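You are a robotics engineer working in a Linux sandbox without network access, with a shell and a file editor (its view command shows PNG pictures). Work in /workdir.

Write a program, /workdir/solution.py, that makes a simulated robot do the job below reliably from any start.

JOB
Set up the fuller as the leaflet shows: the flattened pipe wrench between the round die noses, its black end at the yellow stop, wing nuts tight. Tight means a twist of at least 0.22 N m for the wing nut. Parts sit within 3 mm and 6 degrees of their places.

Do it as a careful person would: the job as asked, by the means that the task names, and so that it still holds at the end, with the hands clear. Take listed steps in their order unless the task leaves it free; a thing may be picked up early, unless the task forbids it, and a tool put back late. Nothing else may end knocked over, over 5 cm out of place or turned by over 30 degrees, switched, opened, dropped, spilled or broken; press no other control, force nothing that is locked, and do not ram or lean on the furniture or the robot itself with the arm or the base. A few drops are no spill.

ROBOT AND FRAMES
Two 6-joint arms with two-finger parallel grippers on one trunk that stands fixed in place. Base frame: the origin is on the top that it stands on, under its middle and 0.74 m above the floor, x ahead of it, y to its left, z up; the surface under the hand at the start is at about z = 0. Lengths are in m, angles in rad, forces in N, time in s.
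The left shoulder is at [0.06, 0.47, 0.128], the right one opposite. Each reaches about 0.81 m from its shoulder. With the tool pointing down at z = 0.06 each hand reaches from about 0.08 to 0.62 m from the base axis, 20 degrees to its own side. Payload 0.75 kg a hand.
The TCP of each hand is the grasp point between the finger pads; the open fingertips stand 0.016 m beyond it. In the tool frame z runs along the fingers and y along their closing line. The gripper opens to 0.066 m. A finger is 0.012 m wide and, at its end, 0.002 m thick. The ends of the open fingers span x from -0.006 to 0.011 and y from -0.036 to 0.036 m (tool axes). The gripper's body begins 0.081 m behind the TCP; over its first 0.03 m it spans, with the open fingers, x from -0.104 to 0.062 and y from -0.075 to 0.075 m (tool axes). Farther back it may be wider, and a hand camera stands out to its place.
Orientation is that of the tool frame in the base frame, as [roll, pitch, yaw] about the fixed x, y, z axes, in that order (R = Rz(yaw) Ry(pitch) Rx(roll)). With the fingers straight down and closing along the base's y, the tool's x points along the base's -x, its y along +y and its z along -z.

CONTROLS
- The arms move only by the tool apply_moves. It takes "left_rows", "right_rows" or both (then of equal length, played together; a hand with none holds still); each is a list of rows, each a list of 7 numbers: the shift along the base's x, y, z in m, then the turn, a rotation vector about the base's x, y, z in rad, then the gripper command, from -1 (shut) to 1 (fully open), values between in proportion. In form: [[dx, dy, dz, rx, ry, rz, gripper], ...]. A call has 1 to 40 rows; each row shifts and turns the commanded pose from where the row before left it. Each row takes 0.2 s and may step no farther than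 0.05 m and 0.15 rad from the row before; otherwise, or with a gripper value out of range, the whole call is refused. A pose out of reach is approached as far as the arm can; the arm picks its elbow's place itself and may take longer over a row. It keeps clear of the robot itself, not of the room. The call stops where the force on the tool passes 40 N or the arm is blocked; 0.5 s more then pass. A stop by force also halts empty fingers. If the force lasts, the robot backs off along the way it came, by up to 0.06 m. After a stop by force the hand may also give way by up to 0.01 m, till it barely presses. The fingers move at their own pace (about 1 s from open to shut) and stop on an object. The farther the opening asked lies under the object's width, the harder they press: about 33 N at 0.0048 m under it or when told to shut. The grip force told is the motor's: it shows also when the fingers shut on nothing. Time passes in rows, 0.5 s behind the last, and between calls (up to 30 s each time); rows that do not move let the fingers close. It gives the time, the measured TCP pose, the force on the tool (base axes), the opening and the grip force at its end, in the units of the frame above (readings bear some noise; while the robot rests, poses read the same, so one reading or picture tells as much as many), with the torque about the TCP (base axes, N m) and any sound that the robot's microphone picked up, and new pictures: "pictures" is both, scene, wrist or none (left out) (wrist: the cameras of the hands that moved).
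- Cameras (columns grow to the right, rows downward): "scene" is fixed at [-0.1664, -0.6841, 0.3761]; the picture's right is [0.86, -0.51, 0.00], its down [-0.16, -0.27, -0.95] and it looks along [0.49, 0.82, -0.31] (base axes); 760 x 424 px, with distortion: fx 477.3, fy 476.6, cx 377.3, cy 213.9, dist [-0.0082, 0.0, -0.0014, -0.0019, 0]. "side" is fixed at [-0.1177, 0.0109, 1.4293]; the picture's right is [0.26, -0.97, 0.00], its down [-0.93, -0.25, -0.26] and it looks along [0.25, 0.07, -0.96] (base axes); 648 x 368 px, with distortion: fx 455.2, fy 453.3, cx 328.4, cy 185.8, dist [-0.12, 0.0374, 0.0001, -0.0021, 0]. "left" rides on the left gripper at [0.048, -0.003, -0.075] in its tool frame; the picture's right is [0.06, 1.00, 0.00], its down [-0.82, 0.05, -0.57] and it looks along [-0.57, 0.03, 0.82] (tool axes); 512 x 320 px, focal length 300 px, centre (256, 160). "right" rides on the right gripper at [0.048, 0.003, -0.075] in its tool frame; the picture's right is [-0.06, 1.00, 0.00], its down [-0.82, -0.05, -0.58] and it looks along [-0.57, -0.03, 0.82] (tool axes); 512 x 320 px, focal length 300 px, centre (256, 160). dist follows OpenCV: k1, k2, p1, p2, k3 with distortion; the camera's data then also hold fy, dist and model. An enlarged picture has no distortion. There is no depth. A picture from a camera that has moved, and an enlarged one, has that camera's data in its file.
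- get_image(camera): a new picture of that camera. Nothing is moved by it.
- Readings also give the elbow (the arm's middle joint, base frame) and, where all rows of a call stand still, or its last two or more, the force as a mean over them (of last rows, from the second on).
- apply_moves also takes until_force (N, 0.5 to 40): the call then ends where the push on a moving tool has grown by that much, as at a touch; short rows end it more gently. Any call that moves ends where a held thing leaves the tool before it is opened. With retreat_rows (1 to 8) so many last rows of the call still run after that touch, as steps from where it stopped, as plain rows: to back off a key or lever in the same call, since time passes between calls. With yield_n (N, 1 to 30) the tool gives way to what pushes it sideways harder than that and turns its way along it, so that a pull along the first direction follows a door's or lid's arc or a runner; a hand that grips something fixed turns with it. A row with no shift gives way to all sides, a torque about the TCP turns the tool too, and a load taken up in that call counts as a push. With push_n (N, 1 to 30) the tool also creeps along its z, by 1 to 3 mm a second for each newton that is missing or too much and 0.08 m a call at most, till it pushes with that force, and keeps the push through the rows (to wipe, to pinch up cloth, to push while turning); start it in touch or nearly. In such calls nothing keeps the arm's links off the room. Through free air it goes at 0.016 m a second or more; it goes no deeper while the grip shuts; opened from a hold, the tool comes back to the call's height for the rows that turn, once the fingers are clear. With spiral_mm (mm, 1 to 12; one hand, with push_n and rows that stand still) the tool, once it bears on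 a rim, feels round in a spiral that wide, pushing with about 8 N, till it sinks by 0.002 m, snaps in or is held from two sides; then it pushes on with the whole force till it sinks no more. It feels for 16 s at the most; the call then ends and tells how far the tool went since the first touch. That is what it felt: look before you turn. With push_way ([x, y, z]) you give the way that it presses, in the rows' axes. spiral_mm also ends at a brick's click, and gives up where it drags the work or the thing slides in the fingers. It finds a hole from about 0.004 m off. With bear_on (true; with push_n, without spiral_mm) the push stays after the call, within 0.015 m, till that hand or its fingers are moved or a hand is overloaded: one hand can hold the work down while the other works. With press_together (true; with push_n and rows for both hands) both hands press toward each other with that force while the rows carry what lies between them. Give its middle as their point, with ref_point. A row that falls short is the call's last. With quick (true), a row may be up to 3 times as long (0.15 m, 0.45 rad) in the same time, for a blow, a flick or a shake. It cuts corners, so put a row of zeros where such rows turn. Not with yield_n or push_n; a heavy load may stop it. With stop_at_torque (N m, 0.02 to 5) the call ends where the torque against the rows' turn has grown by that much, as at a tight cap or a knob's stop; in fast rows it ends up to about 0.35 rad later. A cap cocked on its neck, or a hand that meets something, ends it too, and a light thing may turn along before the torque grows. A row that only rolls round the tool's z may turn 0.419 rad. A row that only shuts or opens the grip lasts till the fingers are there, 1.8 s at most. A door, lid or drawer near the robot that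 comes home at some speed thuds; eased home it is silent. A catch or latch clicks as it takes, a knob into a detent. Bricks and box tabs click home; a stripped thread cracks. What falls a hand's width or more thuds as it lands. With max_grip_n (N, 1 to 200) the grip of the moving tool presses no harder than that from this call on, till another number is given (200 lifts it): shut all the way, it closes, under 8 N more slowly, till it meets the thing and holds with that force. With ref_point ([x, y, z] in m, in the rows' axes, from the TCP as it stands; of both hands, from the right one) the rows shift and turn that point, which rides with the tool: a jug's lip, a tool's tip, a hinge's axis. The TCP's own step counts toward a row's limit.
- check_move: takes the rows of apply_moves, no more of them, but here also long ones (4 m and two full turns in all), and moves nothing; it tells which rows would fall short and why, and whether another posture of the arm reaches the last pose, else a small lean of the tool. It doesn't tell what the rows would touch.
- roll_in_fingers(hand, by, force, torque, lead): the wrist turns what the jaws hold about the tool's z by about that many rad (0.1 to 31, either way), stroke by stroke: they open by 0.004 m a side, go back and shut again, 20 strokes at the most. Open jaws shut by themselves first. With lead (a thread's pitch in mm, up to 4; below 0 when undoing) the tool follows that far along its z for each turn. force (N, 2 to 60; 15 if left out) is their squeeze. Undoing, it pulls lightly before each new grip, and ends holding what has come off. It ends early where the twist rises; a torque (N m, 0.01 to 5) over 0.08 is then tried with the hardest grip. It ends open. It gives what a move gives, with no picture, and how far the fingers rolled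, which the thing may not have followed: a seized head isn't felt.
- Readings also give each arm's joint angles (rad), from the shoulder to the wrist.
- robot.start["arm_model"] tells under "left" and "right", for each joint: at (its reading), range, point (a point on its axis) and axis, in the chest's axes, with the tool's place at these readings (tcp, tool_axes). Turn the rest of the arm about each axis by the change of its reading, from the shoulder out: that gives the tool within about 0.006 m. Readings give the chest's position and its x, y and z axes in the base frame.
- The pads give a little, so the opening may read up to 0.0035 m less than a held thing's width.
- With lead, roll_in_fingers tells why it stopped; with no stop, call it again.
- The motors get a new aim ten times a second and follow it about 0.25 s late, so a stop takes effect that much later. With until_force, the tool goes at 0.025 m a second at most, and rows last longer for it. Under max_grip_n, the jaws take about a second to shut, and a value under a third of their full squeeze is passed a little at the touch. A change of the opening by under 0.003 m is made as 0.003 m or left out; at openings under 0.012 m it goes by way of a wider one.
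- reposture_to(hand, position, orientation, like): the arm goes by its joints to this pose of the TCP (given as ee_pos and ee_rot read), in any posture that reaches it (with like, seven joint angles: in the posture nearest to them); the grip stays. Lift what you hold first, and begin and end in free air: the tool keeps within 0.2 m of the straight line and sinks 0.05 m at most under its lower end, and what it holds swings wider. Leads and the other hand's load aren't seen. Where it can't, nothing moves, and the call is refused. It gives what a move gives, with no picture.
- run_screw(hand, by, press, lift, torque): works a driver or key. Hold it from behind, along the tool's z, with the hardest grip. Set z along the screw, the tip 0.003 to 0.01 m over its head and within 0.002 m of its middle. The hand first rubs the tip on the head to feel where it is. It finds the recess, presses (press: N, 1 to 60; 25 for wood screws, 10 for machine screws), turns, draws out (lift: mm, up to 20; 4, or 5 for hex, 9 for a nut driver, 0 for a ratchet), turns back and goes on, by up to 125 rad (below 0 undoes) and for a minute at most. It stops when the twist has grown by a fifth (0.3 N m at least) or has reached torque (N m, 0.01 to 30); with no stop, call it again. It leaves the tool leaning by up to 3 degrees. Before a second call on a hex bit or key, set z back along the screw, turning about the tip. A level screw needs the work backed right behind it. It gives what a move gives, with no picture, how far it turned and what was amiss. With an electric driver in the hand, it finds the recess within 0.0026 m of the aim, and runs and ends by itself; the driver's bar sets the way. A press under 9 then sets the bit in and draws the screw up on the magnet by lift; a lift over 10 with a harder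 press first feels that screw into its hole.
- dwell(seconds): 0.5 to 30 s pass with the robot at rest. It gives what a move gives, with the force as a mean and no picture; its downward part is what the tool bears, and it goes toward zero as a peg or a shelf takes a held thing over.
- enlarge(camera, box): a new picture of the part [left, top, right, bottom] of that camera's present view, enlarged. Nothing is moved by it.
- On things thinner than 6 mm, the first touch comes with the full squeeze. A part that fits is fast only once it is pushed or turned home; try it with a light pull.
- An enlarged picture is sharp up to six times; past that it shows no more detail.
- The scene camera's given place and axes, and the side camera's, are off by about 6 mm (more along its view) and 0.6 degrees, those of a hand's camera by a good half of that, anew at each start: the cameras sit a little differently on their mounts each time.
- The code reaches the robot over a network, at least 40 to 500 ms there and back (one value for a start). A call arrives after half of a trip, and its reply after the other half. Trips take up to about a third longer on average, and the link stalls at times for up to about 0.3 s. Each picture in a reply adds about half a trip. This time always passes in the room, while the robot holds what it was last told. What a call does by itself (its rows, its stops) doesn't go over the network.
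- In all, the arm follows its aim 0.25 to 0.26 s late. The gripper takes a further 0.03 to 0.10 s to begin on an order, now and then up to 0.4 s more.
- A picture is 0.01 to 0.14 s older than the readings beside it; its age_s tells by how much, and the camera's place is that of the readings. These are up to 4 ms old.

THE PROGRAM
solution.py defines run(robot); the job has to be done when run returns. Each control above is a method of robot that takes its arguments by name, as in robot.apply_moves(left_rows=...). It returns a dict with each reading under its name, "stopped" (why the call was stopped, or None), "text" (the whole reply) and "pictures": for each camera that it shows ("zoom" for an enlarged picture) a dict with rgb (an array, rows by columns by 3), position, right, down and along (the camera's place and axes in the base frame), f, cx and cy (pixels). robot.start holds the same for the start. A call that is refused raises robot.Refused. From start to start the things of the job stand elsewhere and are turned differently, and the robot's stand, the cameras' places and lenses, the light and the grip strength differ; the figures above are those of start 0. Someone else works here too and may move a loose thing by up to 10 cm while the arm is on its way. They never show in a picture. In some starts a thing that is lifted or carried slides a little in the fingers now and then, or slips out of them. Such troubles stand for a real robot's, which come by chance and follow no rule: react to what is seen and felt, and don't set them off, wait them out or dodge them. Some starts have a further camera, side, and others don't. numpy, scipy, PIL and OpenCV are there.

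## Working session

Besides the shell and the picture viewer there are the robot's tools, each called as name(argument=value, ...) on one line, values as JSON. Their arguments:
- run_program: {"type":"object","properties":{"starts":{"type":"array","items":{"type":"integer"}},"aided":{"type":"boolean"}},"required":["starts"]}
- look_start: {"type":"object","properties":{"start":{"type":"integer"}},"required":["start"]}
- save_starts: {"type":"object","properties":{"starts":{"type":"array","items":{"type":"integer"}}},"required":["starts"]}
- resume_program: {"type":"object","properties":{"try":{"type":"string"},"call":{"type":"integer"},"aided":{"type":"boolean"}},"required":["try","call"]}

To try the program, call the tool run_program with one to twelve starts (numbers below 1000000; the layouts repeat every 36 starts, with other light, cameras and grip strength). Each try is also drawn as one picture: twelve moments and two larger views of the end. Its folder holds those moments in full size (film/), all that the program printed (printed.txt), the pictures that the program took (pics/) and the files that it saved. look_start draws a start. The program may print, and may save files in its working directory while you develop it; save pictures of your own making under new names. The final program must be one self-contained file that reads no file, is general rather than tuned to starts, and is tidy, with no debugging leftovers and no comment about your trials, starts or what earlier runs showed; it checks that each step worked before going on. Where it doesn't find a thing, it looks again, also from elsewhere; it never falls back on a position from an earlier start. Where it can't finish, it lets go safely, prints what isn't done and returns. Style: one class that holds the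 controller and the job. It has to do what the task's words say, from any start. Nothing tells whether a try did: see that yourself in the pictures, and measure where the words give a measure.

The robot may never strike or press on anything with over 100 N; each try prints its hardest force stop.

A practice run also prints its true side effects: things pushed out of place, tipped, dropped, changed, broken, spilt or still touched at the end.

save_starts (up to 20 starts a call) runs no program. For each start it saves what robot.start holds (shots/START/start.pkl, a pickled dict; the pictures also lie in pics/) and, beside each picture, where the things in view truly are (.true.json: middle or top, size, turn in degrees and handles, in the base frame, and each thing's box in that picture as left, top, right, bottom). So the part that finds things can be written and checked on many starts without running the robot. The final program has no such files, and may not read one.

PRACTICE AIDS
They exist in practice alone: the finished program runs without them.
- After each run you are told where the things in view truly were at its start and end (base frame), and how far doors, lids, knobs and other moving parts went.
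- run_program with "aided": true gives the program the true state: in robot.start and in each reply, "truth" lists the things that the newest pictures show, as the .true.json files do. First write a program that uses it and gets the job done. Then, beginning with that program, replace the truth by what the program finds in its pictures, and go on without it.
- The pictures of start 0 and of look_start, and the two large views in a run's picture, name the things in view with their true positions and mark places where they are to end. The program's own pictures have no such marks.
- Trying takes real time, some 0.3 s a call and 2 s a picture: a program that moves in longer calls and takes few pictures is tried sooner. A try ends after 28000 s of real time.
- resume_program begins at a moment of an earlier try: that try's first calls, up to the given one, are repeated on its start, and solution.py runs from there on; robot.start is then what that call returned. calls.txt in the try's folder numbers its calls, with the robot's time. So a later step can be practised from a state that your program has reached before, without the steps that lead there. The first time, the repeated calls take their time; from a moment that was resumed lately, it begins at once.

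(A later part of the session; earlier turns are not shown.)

```bash
cd /workdir && cat src/g_find.py src/h_move.py
```

```text
    # ------------------------------------------------------------ finding things

    def known(self, *but):
        return [thing for thing in self.things if thing.frame is not None and not any(thing is one for one in but)]

    def others(self, *but):
        """Model and pose of everything that is known to stand about."""
        return [(thing.model, thing.frame) for thing in self.known(*but)]

    def rate(self, view, model, frame, others, floor=0.0, reaches=(5, 3, 2, 2)):
        """A model fitted near a pose, standing on a floor, and how convincing that is."""
        prior = spread_of([8 * MM] * 2, 2 * MM, [1 * DEG] * 2, 8 * DEG)
        found = fit(view, model, frame, raised(frame, floor - lowest(model, frame)), prior, reaches, others)
        painted, found.shown = coverage(view, model, found.frame, others)
        found.score = found.support * np.sqrt(painted)
        found.painted = painted  # dev
        return found

    def sight(self, part, view, reach, least):
        """Fit a part anew near where it is believed to be. Tells whether it is there."""
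        others = self.others(part)
        starts = [part.frame] + [frame for _, frame in slide(view, part.model, part.frame, reach, others, 2)]
        fits = [self.rate(view, part.model, start, others, part.floor, (reach / 3, reach / 4, 5, 3, 2, 2)) for start in starts]
        found = max(fits, key=lambda one: one.score)
        self.snap(view, "sight %s p%.2f" % (part.name, found.painted), part.model, found.frame, others, found.score, gap(part.frame, found.frame))  # dev
        if found.score > least:
            part.frame = found.frame
        return found.score > least

    def spot(self, kind, views, others, stances, wanted=1):
        """Poses at which things of a kind show in the views, best first, each with its score."""
        leads, finds, tried = [], [], []
        for view in views:
            for middle, area in patches(view, kind.paint, others):
                place = on_level(view, middle[None], kind.key[2])[0]
                distance = length(place - view.frame[:3, 3])
                share = area * (distance / view.focal) ** 2 / kind.area
                if 0.15 < share < 2.2 and distance < 0.7 and -0.17 < place[0] < 0.6 and abs(place[1]) < 0.65:
                    leads.append((min(share, 0.9) / distance, view, middle, place, np.sqrt(area)))
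        for _, view, middle, place, size in sorted(leads, key=lambda lead: -lead[0]):
            if sum(length(place - other) < 0.025 for other in tried) >= 3 or len(tried) >= 12 * wanted:
                continue
            if any(score > CONVINCING and length(place[:2] - carry(frame, kind.key)[:2]) < 0.02 + np.sqrt(kind.area) / 2 for score, frame in finds):
                continue
            tried.append(place)
            guesses = []
            for lying in stances:
                period = 2 * np.pi / (kind.turns if lying[2, 2] > 0.9 else min(kind.turns, 2) if kind.turns > 2 else 1)
                for yaw in np.arange(0, period - 1e-6, 15 * DEG):
                    frame = spun(Z * yaw) @ lying
                    key = carry(frame, kind.key)
                    frame = nudged(frame, on_level(view, middle[None], key[2])[0] - key)
                    guesses += slide(view, kind.model, frame, max(10, 0.55 * size), others)
            guesses.sort(key=lambda guess: -guess[0])
            fits = [self.rate(view, kind.model, fit(view, kind.model, frame, frame, spread_of([0.02] * 2, 2 * MM, [1 * DEG] * 2, 15 * DEG),
                                                    (12, 8, 5) if size > 25 else (5,), others).frame, others) for _, frame in guesses[:4]]
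            if fits:
                finds.append(self.confirm(kind.model, max(fits, key=lambda found: found.score * found.shown ** 0.25).frame, views, others))
        finds.sort(key=lambda find: -find[0])
        return [find for index, find in enumerate(finds)
                if all(length(carry(find[1], kind.key) - carry(better[1], kind.key)) > 0.02 for better in finds[:index])]

    def confirm(self, model, frame, views, others):
        """The score of a pose over all views that show it, and that pose as the best of them sees it."""
        fits = []
        for view in views:
            distance = length(frame[:3, 3] - view.frame[:3, 3])
            if distance < 0.7 and coverage(view, model, frame, others)[1] > 0.35:
                found = self.rate(view, model, frame, others)
                fits.append((found.shown ** 2 * (0.4 / max(distance, 0.2)) ** 2, found))
        if not fits:
            return 0.0, frame
        score = sum(weight * found.score for weight, found in fits) / (sum(weight for weight, _ in fits) + 0.15)
        return score, max(fits, key=lambda one: one[0] * one[1].score ** 2)[1].frame

    def find_base(self, views):
        """Find the base in the views and calibrate both arms on it."""
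        kind = kind_of(self.base.model, BLUE)
        finds = [(score, frame, view) for view in views for score, frame in self.spot(kind, [view], [], kind.stances)[:1]]
        for _, frame, first in sorted(finds, key=lambda find: -find[0])[:3]:
            self.base.frame = heading(raised(frame, -frame[2, 3]))
            self.errors[:] = 0
            for reach in (45, 15):
                self.doubt, anchored = np.diag(ALL_ERRORS ** 2), set()
                for view in sorted(views, key=lambda view: view is not first):
                    self.forget(view.hand, 9)
                    view.frame = self.tool(view.hand, view.joints) @ view.hand.mount
                    if coverage(view, self.base.model, self.base.frame)[1] > 0.25 and self.anchor(view, (), reach, CONVINCING if reach > 15 else FAINT):
                        anchored.add(view.hand.name)
            for view in views:
                self.forget(view.hand, 9)
                view.frame = self.tool(view.hand, view.joints) @ view.hand.mount
            if len(anchored) == 2:
                return True
        self.base.frame = None
        return False

    def find_parts(self, views, any_stance):
        """Look in the views for whatever is not known to be anywhere."""
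        if self.leaflet.frame is None:
            self.leaflet.frame = find_leaflet(views)
        if self.rack.frame is None:
            full = kind_of(rack_shape([(self.kinds[name].model, slot) for name, slot in RACK_SLOTS.items()]), WOOD)
            for score, frame in self.spot(full, views, self.others(), full.stances)[:1]:
                self.trace("rack", score)  # dev
                if score > FAINT:
                    self.rack.frame = frame
                    for part in self.parts:
                        if part.name in RACK_SLOTS:
                            part.frame, part.floor = frame @ RACK_SLOTS[part.name], RACK_SLOTS[part.name][2, 3]
        for name in ("guide", "wrench", "stock rest", "wing nut", "sleeve", "short die", "long die"):
            kind, missing = self.kinds[name], [part for part in self.parts if part.name == name and part.frame is None]
            if missing and (name not in RACK_SLOTS or self.rack.frame is not None):
                finds = self.spot(kind, views, self.others(), kind.stances if any_stance else kind.stances[:1], len(missing))
                self.trace(name, [(round(float(score), 2), (frame[:3, 3] * 1e3).round().tolist(), round(float(frame[2, 2]), 1)) for score, frame in finds[:3]])  # dev
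                for part, (score, frame) in zip(missing, finds):
                    if score > FAINT:
                        part.frame, part.floor = frame, 0.0

    def outlook(self, hand, place, roll):
        """The posture that has the tool over a place, with the camera looking down and out at this roll of the wrist."""
        joints = self.joints_for(hand, pose(place, DOWN))
        joints[5] = roll
        return self.nearest_joints(hand, self.tool(hand, joints) @ spun(Y * 8 * DEG))

    def look_round(self, hand, place):
        """Views all round from over a place. The first of them also calibrate the hand's camera."""
        shots = []
        self.make_room(hand)
        for roll in np.arange(-150, 151, 60) * DEG * (1 if hand.joints[5] < 0 else -1):
            if shots:
                self.glide(hand, [self.outlook(hand, place, roll)], 0.04)
            else:
                self.travel(hand, self.outlook(hand, place, roll))
            shots.append((self.picture(hand), hand.joints))
        if hand.table is None:
            pictures = [picture for picture, _ in shots]
            hand.mount, hand.table = fit_mount(pictures, hand.mount, OPEN), table_colour(pictures)
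        return [self.view(hand, picture, joints, OPEN) for picture, joints in shots]

    def survey(self, wanted, any_stance):
        """Look over the bench with both hands, from one place after another, until the wanted parts are found."""
        for x, y, z in OUTLOOKS:
            views = []
            for hand in self.hands:
                with suppress(Setback):
                    views += self.look_round(hand, (x, y * hand.side, z))
            if self.base.frame is not None or self.find_base(views):
                self.find_parts(views, any_stance)
                if all(part.frame is not None for part in wanted):
                    return True
            any_stance = True
        return False

    def vantages(self, place, distance):
        """Hands and postures that have a place in view from a distance: the easiest first, and each from another side."""
        obstacles, options, eyes = self.obstacles(), [], []
        for hand, yaw, tilt in itertools.product(self.hands, np.arange(0, 360, 30), (0, 20, -20, 40)):
            axes = turn(Z * yaw * DEG) @ DOWN @ turn(Y * tilt * DEG)
            frame = pose(place - axes @ carry(hand.mount, distance * (Z - 0.15 * Y)), axes)
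            options.append((self.strain(hand, frame) + ((tilt - 10) / 20) ** 2, hand, frame))
        for cost, hand, frame in sorted(options, key=lambda option: option[0]):
            eye = (frame @ hand.mount)[:3, 3]
            if cost < np.inf and all(length(eye - other) > distance / 3 for other in eyes) and clearance(frame, OPEN, obstacles) > 0.03:
                eyes.append(eye)
                yield hand, self.joints_for(hand, frame)

    def look_from(self, hand, joints):
        self.make_room(hand)
        self.travel(hand, joints)
        return self.look(hand)

    def search(self, part):
        """Look for a lost part round where it was last, from several sides, and then all over the bench."""
        views = []
        for hand, joints in itertools.islice(self.vantages(part.last[:3, 3] * (1, 1, 0), 0.3), 4) if part.last is not None else ():
            with suppress(Setback):
                views.append(self.look_from(hand, joints))
                part.frame = part.last
                if not self.sight(part, views[-1], 10, CONVINCING):
                    part.frame = None
                if part.frame is None and len(views) > 1:
                    self.find_parts(views, True)
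                if part.frame is not None:
                    return
        if not self.survey([part], True):
            raise Setback("it is nowhere to be seen")

    # ------------------------------------------------------------ moving

    def note(self, reply):
        self.now = reply
        for hand in self.hands:
            joints = backward(hand.arm, self.reading(hand))
            self.forget(hand, length((joints - hand.joints) * (1, 1, 1, 1, 1, 0.3)) / 0.3)
            hand.joints = joints

    def width(self, hand):
        return self.now[hand.name + "_width"]

    def bears(self, hand):
        """Whether something pushes the hand up harder than its joints' friction could."""
        return self.now[hand.name + "_ft_force"][2] > BEARING

    def aim(self, hand):
        """The joint angles that the arm is being told to hold."""
        return hand.joints + sag(hand.joints) + hand.slack

    def send(self, hand, rows, **options):
        self.note(self.robot.apply_moves(**{hand.name + "_rows": rows}, **options))
        if self.now["stopped"]:
            self.trace("stopped", self.now["stopped"])  # dev
        return not self.now["stopped"]

    def glide(self, hand, stations, pace=0.035, touching=False, **options):
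        """Move through joint stations, leading each joint by its friction. Tells whether the move ran to its end."""
        aims, lean = [self.aim(hand)], np.clip(hand.slack, -STICTION, STICTION)
        angle = 0.33 if options.get("quick") else min(4 * pace, 0.12)
        stations = in_steps(hand.arm, [hand.joints] + list(stations), pace, angle)
        for last, joints in zip(stations, stations[1:]):
            lean = np.clip(lean + 6 * (joints - last), -STICTION, STICTION)
            aims.append(joints + sag(joints) + lean)
        rows = rows_through(hand.arm, in_steps(hand.arm, aims, 0.047, max(angle + 0.02, 0.14)), hand.opening)
        finished = all(self.send(hand, rows[first:first + 40], **options) for first in range(0, len(rows), 40))
        self.glide_log(hand, stations, aims, touching)  # dev
        hand.slack = aims[-1] - hand.joints - sag(hand.joints) if finished else np.zeros(6)
        if not touching:
            hand.slack = np.clip(hand.slack, -STICTION, STICTION)
        return finished

    def line(self, hand, target, pace=0.012, **options):
        """Move the tool straight to a pose, or as near to it as the arm reaches."""
        start = self.tool(hand)
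        step = gap(start, target)
        shares = np.linspace(0, 1, int(max(length(step[:3]) / pace, length(step[3:]) / 0.1)) + 2)[1:]
        return self.glide(hand, [self.nearest_joints(hand, nudged(start, share * step)) for share in shares], 1.2 * pace, **options)

    def nearest_joints(self, hand, frame, reach=0.604):
        """The joint angles for a pose, or for one close to it that is within the arm's reach and limits."""
        joints = self.joints_for(hand, frame)
        wrist = carry(forward(hand.arm, joints)[0], hand.arm.wrist)
        if length(wrist - hand.arm.points[1]) > reach:
            joints = self.joints_for(hand, drawn_in(hand.arm, frame, reach - 0.003))
        return np.clip(joints, *hand.arm.limits.T)

    def trim(self, hand, target, tolerance=1 * MM, point=PAD):
        """Move to a pose and correct by the readings until a point of the tool is within the tolerance."""
        for attempt in range(4):
            miss = gap(self.tool(hand) @ pose(point), target @ pose(point))
            if self.bears(hand) and miss[2] < 0:
                target = raised(target, 0.5 * MM - miss[2])
            elif length(miss * (1, 1, 0.5, 0.06, 0.06, 0.06)) < tolerance:
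                break
            if not self.line(hand, target):
                raise Setback("the hand met something")

    def set_opening(self, hand, opening):
        hand.opening = opening
        self.send(hand, rows_through(hand.arm, [hand.joints] * 2, opening))

    def picture(self, hand):
        self.send(hand, rows_through(hand.arm, [hand.joints] * 2, hand.opening), pictures="wrist")
        return self.now["pictures"][hand.name]

    def look(self, hand):
        return self.view(hand, self.picture(hand), hand.joints, self.width(hand))

    # ------------------------------------------------------------ keeping clear

    def obstacles(self, *but):
        """Points on all that stands about, each with the number of times that a gap to it counts."""
        return np.vstack([np.insert(carry(thing.frame, thing.model.skin), 3, thing.leeway, axis=1) for thing in self.known(*but)])

    def lifted(self, hand, joints, height, reach):
        """The posture that has the hand and its load above a height, with the wrist within a reach of the shoulder."""
        frame = self.tool(hand, joints)
        bottom = min(carry(frame, PAD)[2], lowest(hand.held.model, frame @ hand.grasp) if hand.held else np.inf)
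        return self.nearest_joints(hand, raised(frame, max(height - bottom, 0)), reach)

    def routes(self, hand, end):
        """Ways through joint space to a posture, best first."""
        obstacles, start = self.obstacles(), hand.joints
        load = hand.held and (hand.held.model, hand.grasp)
        far = length(self.tool(hand, end)[:2, 3] - self.tool(hand)[:2, 3]) > 0.06
        options = []
        for height, reach in itertools.product((0.085, 0.125, 0.16, 0.21, 0.29) if far else (0, 0.085, 0.125, 0.16), (0.6, 0.52, 0.42)):
            corners = [self.lifted(hand, joints, height, limit) for joints, limit in ((start, 0.6), (start, reach), (end, reach), (end, 0.6))]
            stations = in_steps(hand.arm, [start] + corners + [end], 0.03, 0.35)
            frames = [self.tool(hand, joints) for joints in stations]
            spans = np.array([length(gap(*pair) * (1, 1, 1, 0.08, 0.08, 0.08)) for pair in zip(frames, frames[1:])])
            wanted = np.minimum(0.03, 0.004 + 0.4 * np.minimum(spans.cumsum(), spans.sum() - spans.cumsum()))
            lack = sum(max(least - clearance(frame, self.width(hand), obstacles, load), 0) for least, frame in zip(wanted, frames[1:-1]))
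            if lack == 0:
                yield corners + [end]
            else:
                options.append((spans.sum() + 40 * lack, corners + [end]))
        self.trace("tight route", min(cost for cost, _ in options) if options else None)  # dev
        yield from (corners for _, corners in sorted(options, key=lambda option: option[0])[:3])

    def allowed(self, hand, stations):
        """Whether the robot's own controller would follow these joint stations."""
        rows = rows_through(hand.arm, in_steps(hand.arm, [self.aim(hand)] + [joints + sag(joints) for joints in stations], 0.12, 0.6), hand.opening)
        reply = self.robot.check_move(**{hand.name + "_rows": rows[:40]})["text"]
        if "every row is in reach" not in reply:  # dev
            self.trace("refused", reply[:300])  # dev
        return "every row is in reach" in reply

    def travel(self, hand, end):
        """Go to a posture through free air."""
        for corners in itertools.islice(self.routes(hand, end), 6):
            if self.allowed(hand, corners):
                stations = [hand.joints]
                for corner in corners:
                    stations += [corner, corner] if length(corner - stations[-1]) > 0.01 else []
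                if not self.glide(hand, stations[1:-1] + [end]):
                    raise Setback("the way was blocked")
                return
        raise Setback("no way there")

    def make_room(self, hand):
        for other in self.hands:
            if other is not hand and other.side * self.tool(other)[1, 3] < 0.43:
                self.park(other)

    def park(self, hand):
        joints = self.joints_for(hand, pose((0.25, 0.5 * hand.side, 0.24), DOWN))
        self.travel(hand, np.r_[joints[:5], np.clip(hand.joints[5], -1.5, 1.5)])
```

```bash
cd /workdir && cat src/i_plan.py
```

```text
    # ------------------------------------------------------------ choosing hands, grasps and places to pass things on

    def strain(self, hand, frame):
        """How awkward a pose is for an arm; endless where it is out of reach."""
        if length(carry(frame, hand.arm.wrist) - hand.arm.points[1]) > 0.63:
            return np.inf
        joints = self.joints_for(hand, frame)
        spare = np.minimum(joints - hand.arm.limits[:, 0], hand.arm.limits[:, 1] - joints)
        inward = length(backed(frame, 0.05)[:3, 3] - hand.arm.points[1] * (1, 1, 0.27))
        if (spare < (0.012, 0.05, 0.05, 0.05, 0.05, 0.05)).any() or joints[2] < 0.42 or inward < 0.155:
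            return np.inf
        near_limits = (np.maximum(1 - spare / (0.05, 0.3, 0.25, 0.4, 0.3, 0.4), 0) ** 2).sum() + (max(0.205 - inward, 0) / 0.015) ** 2
        return (max(0.9 - joints[2], 0) / 0.35) ** 2 + near_limits + 0.02 * joints[5] ** 2

    def burden(self, hand, tool, load):
        """How hard it is on the shoulder to lift something heavy at this place; endless where it is too weak."""
        points = forward(hand.arm, self.joints_for(hand, tool))[2]
        lever = np.linalg.norm((np.vstack([points[2], points[4], load]) - points[1])[:, :2], axis=1).sum()
        return (max(lever - 1.36, 0) / 0.04) ** 2 if lever < 1.48 else np.inf

    def hold(self, hand, kind, grasp, frame, rise, obstacles, lean=0):
        """The best way for a hand to have a grasp on a part at a pose: its cost, the pose among the alike ones, the opening.
        A hand that leans sideways tips the part into its grasp as the fingers close."""
        grip = grasp.frame @ pose(PAD) @ spun(X * lean * DEG) @ pose(-PAD)
        tips = np.vstack([finger_points(FINGER[0], side, grasp.width + 0.01) for side in BOTH])
        options, floor = [], lowest(kind.model, frame)
        for alike in kind.alike:
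            tool = raised(frame @ alike @ grip, abs(np.sin(lean * DEG)) * grasp.width / 2)
            tilt = np.arccos(np.clip(-tool[2, 2], -1, 1))
            lift = max(floor + 2 * MM - carry(tool, tips)[:, 2].min(), 0)
            if tilt < 82 * DEG and lift < 4 * MM:
                tool = raised(tool, lift)
                cost = 0.5 * (tilt / (30 * DEG)) ** 2 + abs(lean) / 4 + lift / (2 * MM) + self.strain(hand, tool) / 2
                if cost < np.inf:
                    cost += self.strain(hand, raised(tool, rise)) / 2 + (self.burden(hand, tool, frame[:3, 3]) if kind.heavy else 0)
                options.append((cost, frame @ alike, tool, lift))
        best, wary = Record(cost=np.inf), self.mishaps[hand.name, grasp.width, kind.paint] ** 2
        for cost, place, tool, lift in sorted(options, key=lambda option: option[0]):
            for extra in (0.03, 0.018, 0.01):
                least = cost + wary + 15 * (0.03 - extra)
                if least < best.cost:
                    opening = min(grasp.width + extra, OPEN)
                    room = clearance(tool, opening, obstacles, shut=grasp.width)
                    total = least + (max(0.012 - room, 0) / 0.006) ** 2
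                    if room > 2.5 * MM and total < best.cost:
                        best = Record(cost=total, frame=place, grip=inverse(place) @ tool, opening=opening, lean=lean, lift=lift)
        return best

    def holds(self, kind, frame, rise, obstacles, lean=0):
        """For each hand and grasp that can have a part at a pose, how it does so; the best first."""
        found = [(hand, grasp, self.hold(hand, kind, grasp, frame, rise, obstacles, lean)) for hand in self.hands for grasp in kind.grasps]
        return sorted((one for one in found if one[2].cost < np.inf), key=lambda one: one[2].cost)

    def admits(self, hand, hold):
        """Whether the robot's own controller lets the hand get to a hold and up from it."""
        tool = hold.frame @ hold.grip
        way = [self.nearest_joints(hand, frame) for frame in (backed(tool, 0.07), tool, raised(tool, 0.028))]
        return self.allowed(hand, [self.lifted(hand, joints, 0.2, 0.55) for joints in (hand.joints, way[0])] + way)

    def pickings(self, part, obstacles):
        """The holds that pick a part up; leaning ones too if the others are awkward. Near a shoulder the controller has a say."""
        starts = []
        for lean in (0, 12, -12, 22, -22):
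            if all(start.cost > 2 + abs(lean) / 4 for _, _, start in starts):
                for hand, grasp, start in self.holds(part.kind, part.frame, 0.025, obstacles, lean)[:12 if lean else None]:
                    if length(part.frame[:2, 3] - hand.arm.points[1, :2]) > 0.25 or self.admits(hand, start):
                        starts.append((hand, grasp, start))
        return starts

    def legs(self, kind, starts, spot, obstacles):
        """The ways to bring a part from one of the starting holds to a spot on the table, best first."""
        found = [Record(hand=hand, grasp=grasp, start=start, end=self.hold(hand, kind, grasp, spot, 0.025, obstacles), goal=None)
                 for hand, grasp, start in starts]
        for leg in found:
            leg.cost = leg.start.cost + leg.end.cost + leg.grasp.cost
        return sorted((leg for leg in found if leg.cost < np.inf), key=lambda leg: leg.cost)

    def free_spots(self, kind, lying, hands, obstacles):
        """Poses on the bare table for a part in this stance, the handiest for the hands first."""
        wrench = self.kinds["wrench"]
        nearest = cKDTree(np.vstack([obstacles[obstacles[:, 2] < 0.2, :2], carry(self.base.frame @ wrench.goals[0], wrench.model.skin)[:, :2]]))
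        spots = []
        for yaw in np.arange(0, 2 * np.pi / (kind.turns if lying[2, 2] > 0.9 else 1) - 1e-6, 30 * DEG):
            frame = spun(Z * yaw) @ lying
            places = np.array(list(itertools.product(np.arange(0.08, 0.46, 0.025), np.arange(-0.4, 0.41, 0.025))))
            points = carry(frame, kind.model.skin[::len(kind.model.skin) // 40 + 1])[:, :2]
            room = nearest.query(places[:, None] + points)[0].min(axis=1)
            costs = (np.maximum(0.06 - room, 0) / 0.025) ** 2
            for hand, comfortable in hands:
                ahead, inward = ((places - hand.arm.points[1, :2]) * (1, -hand.side)).T
                radius, behind = np.hypot(ahead, inward), inward * np.cos(WAIST_LIMIT) - ahead * np.sin(WAIST_LIMIT)
                costs += ((np.maximum([radius - comfortable, 0.3 - radius, behind + 0.53 - comfortable], 0) / 0.03) ** 2).sum(axis=0)
            spots += [(cost, nudged(frame, place)) for cost, place, free in zip(costs, places, room) if free > 0.022]
        chosen = []
        for _, frame in sorted(spots, key=lambda spot: spot[0]):
            if all(length(gap(frame, other) * (1, 1, 1, 0.1, 0.1, 0.1)) > 0.03 for other in chosen):
                chosen.append(frame)
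                yield frame

    def plan(self, part, starts, goal, direct):
        """The legs from one of the starting holds that take a part to its goal (if direct), or to a spot on the table on the way."""
        kind, obstacles = part.kind, self.obstacles(part)
        ends = self.holds(kind, self.base.frame @ goal, kind.entry + 0.012, obstacles)
        for _, grasp, end in ends:
            end.cost = 2 * end.cost + grasp.fitting
        legs = [Record(hand=hand, grasp=grasp, start=start, end=end, cost=start.cost + end.cost + grasp.cost, goal=goal)
                for hand, grasp, start in starts for other, same, end in ends if direct and other is hand and same is grasp]
        for lying in kind.stances:
            best = min((leg.cost for leg in legs), default=np.inf)
            if best < DETOUR_COST and (lying is not kind.stances[0] or lying[2, 2] < 0.9):
                break
            for giver, taker in itertools.product(self.hands, repeat=2):
                firsts = [start for start in starts if start[0] is giver]
                lasts = [end for end in ends if end[0] is taker]
                if firsts and lasts:
                    spots = self.free_spots(kind, lying, [(giver, 0.54), (taker, 0.51)], obstacles)
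                    legs += self.relays(kind, firsts, lasts, spots, obstacles, min((leg.cost for leg in legs), default=np.inf))
        return legs

    def relays(self, kind, firsts, lasts, spots, obstacles, best):
        """Legs from one of the first holds to a spot, best if one of the last holds goes on from it. Stops where none would beat the best."""
        least, legs = RELAY_COST + sum(min(hold.cost for _, _, hold in holds) for holds in (firsts, lasts)), []
        for index, spot in enumerate(itertools.islice(spots, 60)):
            if best < least + 0.15 * index:
                break
            onward = self.legs(kind, lasts, spot, obstacles)
            for leg in self.legs(kind, firsts, spot, obstacles)[:3] if onward or index < 8 and best > DETOUR_COST else ():
                leg.cost += RELAY_COST + (onward[0].cost if onward else DETOUR_COST)
                legs.append(leg)
                best = min(best, leg.cost)
        return legs

    def possible(self, leg):
        self.make_room(leg.hand)
        return self.admits(leg.hand, leg.start) and self.admits(leg.hand, leg.end)
```

```bash
cd /workdir && cat src/j_handle.py src/z_run.py
```

```text
    # ------------------------------------------------------------ taking and placing

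    def pick(self, part, leg):
        hand, grasp, grip = leg.hand, leg.grasp, leg.start.grip
        part.frame = planned = leg.start.frame
        self.travel(hand, self.nearest_joints(hand, backed(planned @ grip, 0.07), 0.6))
        for distance, reach, least in ((0.03, 40, FAINT), (0, 24, 0.22), (0, 15, 0.17)):
            if not self.sight(part, self.look(hand), reach, least):
                part.last, part.frame = part.frame, None
                raise Setback("it is not where it was")
            if length(gap(planned, part.frame) * (1, 1, 0, 0, 0, 0.08)) > 0.025:
                raise Setback("it has moved")
            if distance == 0 and hand.opening != leg.start.opening:
                self.set_opening(hand, leg.start.opening)
            self.trim(hand, backed(part.frame @ grip, distance), 3 * MM if distance else 1.5 * MM)
        miss = gap(np.eye(4), inverse(raised(part.frame @ grip, -leg.start.lift)) @ self.tool(hand) @ pose(PAD)) - np.r_[PAD, 0, 0, 0]
        self.set_opening(hand, 0)
        self.trace("grip", part.name, miss * 1e3, self.width(hand) * 1e3, grasp.width * 1e3)  # dev
        if abs(self.width(hand) - grasp.width + 1.5 * MM) > 4 * MM:
            self.set_opening(hand, leg.start.opening)
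            raise Setback("the fingers did not close on it")
        hand.grasp = inverse(grasp.frame @ nudged(pose(PAD), miss * (1, 0, 1, 0, 1, 0)) @ pose(-PAD))
        hand.held, hand.pinch, hand.roll_play, part.frame = part, self.width(hand), 0.7 + abs(leg.start.lean) / 2, None
        self.line(hand, raised(self.tool(hand), 0.028 + (part.kind.entry if part.floor > 0.01 else 0)), 0.007)

    def load(self, hand):
        """The pose of the part that a hand holds."""
        frame = self.tool(hand) @ hand.grasp
        if self.width(hand) < min(hand.pinch - 5 * MM, 0.012):
            hand.held.last, hand.held = frame, None
            raise Setback("it slipped out of the fingers")
        return frame

    def measure(self, hand):
        """See how the part sits in the fingers, and how the hand stands to the base."""
        view, model = self.look(hand), hand.held.model
        expected, tool, others = self.load(hand), self.tool(hand), self.others()
        freedoms = np.c_[np.r_[tool[:3, :3], np.zeros((3, 3))], twists(tool[:3, :3].T, carry(tool, PAD), expected[:3, 3])]
        firm, loose = (np.linalg.inv(freedoms @ np.diag(np.r_[shift, 0.4 * MM, shift, hand.roll_play * DEG, angle, 0.7 * DEG] ** 2) @ freedoms.T)
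                       for shift, angle in ((0.7 * MM, 0.7 * DEG), (4 * MM, 10 * DEG)))
        pivoted = [tool @ pose(PAD) @ spun(Y * angle * DEG) @ pose(-PAD) @ hand.grasp for angle in (6, -6, 13, -13, 22, -22)]
        found = refit(view, model, expected, firm, loose, others, pivoted)
        self.snap(view, "held %s %s" % (hand.held.name, found.note), model, found.frame, others, found.support, gap(inverse(tool) @ expected, inverse(tool) @ found.frame))  # dev
        if found.support > 0.25:
            hand.grasp = inverse(tool) @ found.frame
        self.reanchor(view, [(model, self.load(hand))])

    def reanchor(self, view, extra=()):
        others = self.others(self.base) + list(extra)
        before = self.tool(view.hand)  # dev
        anchored = self.anchor(view, others)
        self.snap(view, "base %s" % anchored, self.base.model, self.base.frame, others, getattr(view, "support", 0), gap(before, self.tool(view.hand)))  # dev
        return anchored

    def steer(self, hand, frame, tolerance):
        """Bring the held part to a pose."""
        self.trim(hand, frame @ inverse(hand.grasp), tolerance, hand.grasp[:3, 3])

    def lower(self, hand, place, entry):
        """Let the held part down into a place, feeling round where it bears on a rim. Tells whether it got to the bottom."""
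        stuck = 0
        while stuck < 3:
            miss = gap(place, self.load(hand))
            inside = miss[2] < entry - 3 * MM
            step = np.r_[miss[:2] * inside, max(miss[2] - (0.014 if inside else 0.009), -0.005 if entry else -0.003)]
            self.line(hand, nudged(place, step) @ inverse(hand.grasp), 0.004, touching=True)
            height = gap(place, self.load(hand))[2]
            self.trace("lower", gap(place, self.load(hand)) * 1e3, np.array(self.now[hand.name + "_ft_force"]))  # dev
            if height < (2 * MM if self.bears(hand) else 3 * MM):
                return True
            if height > miss[2] - 2 * MM or self.bears(hand) and height > step[2] + 4 * MM:
                if height < 7 * MM and entry > 0.01 or not entry:
                    return False
                stuck += 1
                self.send(hand, rows_through(hand.arm, [hand.joints] * 6, 0), push_n=6, spiral_mm=5, push_way=[0, 0, -1])
                hand.slack = np.zeros(6)
                self.trace("spiral", gap(place, self.load(hand)) * 1e3)  # dev
                if gap(place, self.load(hand))[2] > height - 2 * MM:
                    return False
        return False

    def let_go(self, hand, opening):
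        part = hand.held
        part.frame, hand.held = self.load(hand), None
        self.set_opening(hand, opening)
        self.line(hand, backed(self.tool(hand), 0.045))
        self.set_opening(hand, OPEN)

    def set_down(self, hand, hold):
        """Stand the held part on the table."""
        part = hand.held
        self.travel(hand, self.nearest_joints(hand, raised(hold.frame, 0.02) @ inverse(hand.grasp), 0.603))
        self.measure(hand)
        self.steer(hand, raised(hold.frame, 0.005), 3 * MM)
        self.lower(hand, hold.frame, 0)
        self.let_go(hand, hold.opening)
        part.floor = 0.0

    def hover(self, hand, seat, step, tolerance):
        """Look, and bring the held part to where this step (in the base's axes) takes it from its seat."""
        self.measure(hand)
        self.trace("hover", gap(self.base.frame @ seat, self.load(hand)) * 1e3)  # dev
        if clearance(self.base.frame @ seat @ inverse(hand.grasp), hand.pinch, self.obstacles()) < -2 * MM:
            raise Setback("it has shifted in the fingers")
        self.steer(hand, self.base.frame @ nudged(seat, step), tolerance)

    def feed(self, hand, seat):
        """Put the held part down into its pocket or over its studs."""
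        entry = hand.held.kind.entry
        for attempt in range(4):
            for height in (0.01, 0.004):
                self.hover(hand, seat, Z * (entry + height), 1.2 * MM)
            if self.lower(hand, self.base.frame @ seat, entry):
                return
            self.trace("RETRY")  # dev
            self.line(hand, raised(self.tool(hand), entry + 0.016 - gap(self.base.frame @ seat, self.load(hand))[2]), 0.006)
        raise Setback("it does not go in")

    def lay(self, hand, seat):
        """Lay the wrench into the rest: short of the stop and nose first, then up against the stop and down."""
        for short, height, dip, tolerance in ((4, 23, 0, 2), (3.3, 11.5, 2.5, 1.2), (1.3, 4.5, 1, 0.8)):
            self.hover(hand, seat, np.array([-short * MM, 0, height * MM, 0, dip * DEG, 0]), tolerance * MM)
        pushed = [self.base.frame @ nudged(seat, np.array([3.5, 0, height]) * MM) @ inverse(hand.grasp) for height in (4, 4, -2.5)]
        self.glide(hand, [self.nearest_joints(hand, frame) for frame in pushed], 0.003, touching=True)

    def insert(self, hand, hold, goal):
        """Put the held part in its place on the base, and see that it sits there."""
        part, seat = hand.held, inverse(self.base.frame) @ hold.frame
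        self.travel(hand, self.nearest_joints(hand, raised(hold.frame, part.kind.entry + 0.02) @ inverse(hand.grasp), 0.603))
        (self.lay if part.name == "wrench" else self.feed)(hand, seat)
        self.trace("seated", gap(self.base.frame @ seat, self.load(hand)) * 1e3)  # dev
        self.let_go(hand, hold.opening)
        part.goal, part.seat, part.frame, part.leeway = goal, seat, self.base.frame @ seat, 3
        self.inspect(part, self.look(hand))

    def inspect(self, part, view):
        """See that a part sits at its seat, if need be from a second side. Where it does not, it counts as loose again."""
        for hand, joints in itertools.chain([(None, None)], itertools.islice(self.vantages(carry(part.frame, part.model.middle), 0.2), 2)):
            if hand:
                view = self.look_from(hand, joints)
            self.reanchor(view)
            others = self.others(part)
            play = ([2 * MM] * 2, 0.5 * MM, [0.5 * DEG] * 2, 2 * DEG) if part.name == "wrench" else ([0.4 * MM] * 2, 2 * MM, [1 * DEG] * 3)
            found = refit(view, part.model, part.frame, spread_of(*play), spread_of([3 * MM] * 3, [5 * DEG] * 3), others, [raised(part.frame, 5 * MM)])
            spin = gap(part.frame, found.frame) * (0, 0, 0, 0, 0, len(part.kind.goals) > 1)
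            offset = abs(carry(found.frame, part.model.corners) - carry(nudged(part.frame, spin), part.model.corners)).max()
            self.snap(view, "SITS %s %s off %.1f" % (part.name, found.note, offset * 1e3), part.model, found.frame, others, found.support, gap(part.frame, found.frame))  # dev
            if found.support > FAINT and offset < 2.3 * MM:
                part.seat = nudged(part.seat, spin)
                part.frame = self.base.frame @ part.seat
                return
        self.unseat(part, found.frame if found.support > FAINT else None)
        raise Setback("it does not sit in its place")

    def unseat(self, part, frame):
        """Count a part as loose again: at this pose, or lost."""
        part.last, part.frame, part.goal, part.seat, part.leeway, part.tight = part.frame, frame, None, None, 1, False
        part.floor = lowest(part.model, part.last if frame is None else frame)

    # ------------------------------------------------------------ the wing nuts

    def watch_nut(self, hand, nut):
        """See how high a nut is on its stud and where its wings point."""
        view = self.look(hand)
        self.reanchor(view)
        prior, others = spread_of([0.3 * MM] * 2, 2 * MM, [0.5 * DEG] * 2, 30 * DEG), self.others(nut)
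        found = max((fit(view, nut.model, nut.frame @ spun(Z * angle * DEG), nut.frame, prior, (8, 5, 3, 2, 2), others)
                     for angle in (0, 15, 30, 45, 60, -15, -30)), key=lambda one: one.support)
        self.snap(view, "nut %.1f" % (found.frame[2, 3] * 1e3), nut.model, found.frame, others, found.support, gap(nut.frame, found.frame))  # dev
        if found.support > 0.18:
            nut.seat = pose((*nut.goal[:2, 3], found.frame[2, 3]), heading(inverse(self.base.frame) @ found.frame)[:3, :3])
            nut.frame = self.base.frame @ nut.seat
        elif nut.seat[2, 3] > nut.goal[2, 3] - PITCH:
            self.unseat(nut, None)
            raise Setback("the nut does not show on its stud")

    def swing(self, hand, nut, angle, sink=0.0, **options):
        """Turn the hand about a nut's stud, clockwise from above, and go down by sink. Tells whether it got all the way."""
        start = heading(pose(nut.frame[:3, 3], self.tool(hand)[:3, :3] @ NUT_GRIP[:3, :3].T))
        shares = np.linspace(0, 1, int(abs(angle) / 0.3) + 2)[1:]
        frames = [raised(start, -sink * min(4 * share, 1)) @ spun(-Z * angle * share) @ NUT_GRIP for share in shares]
        return self.glide(hand, [self.nearest_joints(hand, frame) for frame in frames], 0.04, **options)

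    def first_grip(self, hand, nut):
        """The one of the two grips on a nut's hub that leaves the wrist the most room to turn it."""
        grips = [nut.frame @ alike @ NUT_GRIP for alike in nut.kind.alike]
        return min(grips, key=lambda grip: abs(self.wound(hand, self.joints_for(hand, grip)) + 1.3))

    def wound(self, hand, joints=None):
        """How far the wrist is rolled, clockwise from above."""
        return -hand.side * (hand.joints if joints is None else joints)[5]

    def twist(self, hand):
        return self.now[hand.name + "_moment"][2]

    def tighten(self, nut):
        """Run a nut down its stud by half turns, and tighten it."""
        hand = min(self.hands, key=lambda one: self.strain(one, self.first_grip(one, nut)))
        self.make_room(hand)
        self.travel(hand, self.nearest_joints(hand, backed(self.first_grip(hand, nut), 0.035)))
        frictions, heights = [], []
        while len(heights) < 5 or len(heights) < 20 and heights[-1] < heights[-5] - PITCH / 2:
            self.watch_nut(hand, nut)
            heights.append(nut.seat[2, 3] - NUT_SEAT)
            grip = self.first_grip(hand, nut)
            if abs(self.joints_for(hand, grip)[5] - hand.joints[5]) > 1:
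                self.glide(hand, [np.r_[hand.joints[:5], self.joints_for(hand, grip)[5]]], 0.04)
            self.trim(hand, grip, 2 * MM)
            self.set_opening(hand, 0)
            before = self.wound(hand)
            free = self.swing(hand, nut, min(2.95 - before, np.pi), 6 * MM if heights[-1] > 7.5 * MM else PITCH / 2,
                              touching=True, stop_at_torque=TIGHTENING, quick=bool(2.2 * MM < heights[-1] < 7.5 * MM))
            if free:
                frictions.append(self.twist(hand))
            else:
                nut.tight = self.snug(hand, np.median(frictions or [0.3]))
            turned = self.wound(hand) - before
            self.trace("stroke", len(heights), turned, free, self.twist(hand), self.width(hand) * 1e3, gap(grip, self.tool(hand))[:3] * 1e3)  # dev
            nut.seat = raised(nut.seat, -PITCH * turned / (2 * np.pi)) @ spun(-Z * turned)
            nut.frame = self.base.frame @ nut.seat
            self.set_opening(hand, OPEN)
            if not free:
                break
            self.swing(hand, nut, self.wound(hand, self.joints_for(hand, self.first_grip(hand, nut))) - self.wound(hand), quick=True)
        self.line(hand, backed(self.tool(hand), 0.035))
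        self.watch_nut(hand, nut)
        nut.tight = nut.tight and nut.seat[2, 3] < NUT_SEAT + 2 * MM
        if not nut.tight:
            raise Setback("the nut is not tight")

    def snug(self, hand, friction):
        """Turn on in small steps until the wrist bears the full twist, then ease off. Tells whether it did."""
        for step in range(12):
            self.trace("snug", self.twist(hand), friction, hand.joints[5])  # dev
            if self.twist(hand) > friction + TIGHTENING or self.wound(hand) > hand.arm.limits[5, 1]:
                break
            self.send(hand, [[0, 0, 0, *(0.04 * self.reading(hand)[:3, 2]).tolist(), -1]])
        tight = self.twist(hand) > friction + TIGHTENING
        self.send(hand, [[0, 0, 0, *(-0.12 * self.reading(hand)[:3, 2]).tolist(), -1]])
        return tight

    # ------------------------------------------------------------ the job

    def shift(self, parts, goals, direct):
        """Take one of the parts one leg nearer to one of the goals."""
        starts = [(part, self.pickings(part, self.obstacles(part))) for part in parts]
        options = [(leg, part) for part, holds in starts for goal in goals for leg in self.plan(part, holds, goal, direct)]
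        options.sort(key=lambda option: option[0].cost)
        leg, part = next((option for option in options[:40] if self.possible(option[0])), (None, None))
        if leg is None:
            raise Setback("no hand can take it")
        self.trace("LEG", part.name, leg.hand.name, leg.cost, leg.goal is not None, leg.grasp.width * 1e3, np.degrees(np.arccos(-(leg.end.frame @ leg.grasp.frame)[2, 2].clip(-1, 1))))  # dev
        self.mishaps[leg.hand.name, leg.grasp.width, part.kind.paint] += 1
        self.pick(part, leg)
        self.measure(leg.hand)
        if leg.goal is None:
            self.set_down(leg.hand, leg.end)
        else:
            self.insert(leg.hand, leg.end, leg.goal)
        self.mishaps.clear()

    def in_the_way(self, kind, goal):
        """The loose parts of other kinds that stand where a part is to go."""
        into = inverse(self.base.frame @ goal)
        return [part for part in self.parts if part.kind is not kind and part.goal is None and part.frame is not None
                and distance_to(kind.model.solids, carry(into @ part.frame, part.model.skin)).min() < 0.01]

    def recover(self):
        """After a setback, put down whatever is held and bring the open hands up."""
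        for hand in self.hands:
            with suppress(Setback):
                if hand.held:
                    self.load(hand)
                    self.put_aside(hand)
            if not hand.held and hand.opening < 0.01:
                self.set_opening(hand, self.width(hand) + 0.02)
            if not hand.held and self.tool(hand)[2, 3] < 0.14:
                self.line(hand, backed(self.tool(hand), 0.045))
            if not hand.held and hand.opening < OPEN:
                self.set_opening(hand, OPEN)

    def put_aside(self, hand):
        """Stand the held part on the nearest free spot that the hand can reach as it holds it."""
        kind, obstacles = hand.held.kind, self.obstacles()
        grasp = Record(frame=inverse(hand.grasp), width=hand.pinch)
        for lying in kind.stances:
            spots = itertools.islice(self.free_spots(kind, lying, [(hand, 0.48)], obstacles), 30)
            hold = min((self.hold(hand, kind, grasp, spot, 0.025, obstacles) for spot in spots), key=lambda one: one.cost)
            if hold.cost < np.inf:
                return self.set_down(hand, hold)

    def advance(self, name):
        """Do the next thing that the parts of one kind need. Tells whether they are done."""
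        kind, parts = self.kinds[name], [part for part in self.parts if part.name == name]
        goals = [goal for goal in kind.goals if not any(part.goal is goal for part in parts)]
        slack = [part for part in parts if name == "wing nut" and part.goal is not None and not part.tight]
        loose = [part for part in parts if part.goal is None]
        found = [part for part in loose if part.frame is not None]
        blockers = [part for goal in goals for part in self.in_the_way(kind, goal)]
        self.checkpoint(name)  # dev
        if any(hand.held for hand in self.hands):
            raise Setback("a hand is not free")
        if slack:
            self.tighten(slack[0])
        elif len(found) < len(loose):
            self.search(next(part for part in loose if part.frame is None))
        elif blockers:
            self.shift(blockers[:1], blockers[0].kind.goals[:1], False)
        elif loose:
            self.shift(found, goals, True)
        return not slack and not loose

    def install(self, name):
        """Bring the parts of one kind to their places. Gives what went wrong last if that does not work out."""
        trouble = "it takes too many moves"
        for attempt in range(8 + 6 * len(self.kinds[name].goals)):
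            try:
                if self.advance(name):
                    return None
            except Setback as setback:
                trouble = str(setback)
                self.trace("SETBACK", setback)  # dev
                self.recover()
        return trouble

    def work(self):
        self.survey(self.parts, False)
        names = list(self.kinds)
        for index, name in enumerate(names):
            trouble = self.install(name) if self.base.frame is not None else "the base is nowhere to be seen"
            if trouble:
                print(f"Not done: {', '.join(names[index:])} ({name}: {trouble}).")
                break
        for hand in self.hands:
            with suppress(Setback):
                self.park(hand)


def run(robot):
    Fitter(robot).work()
```

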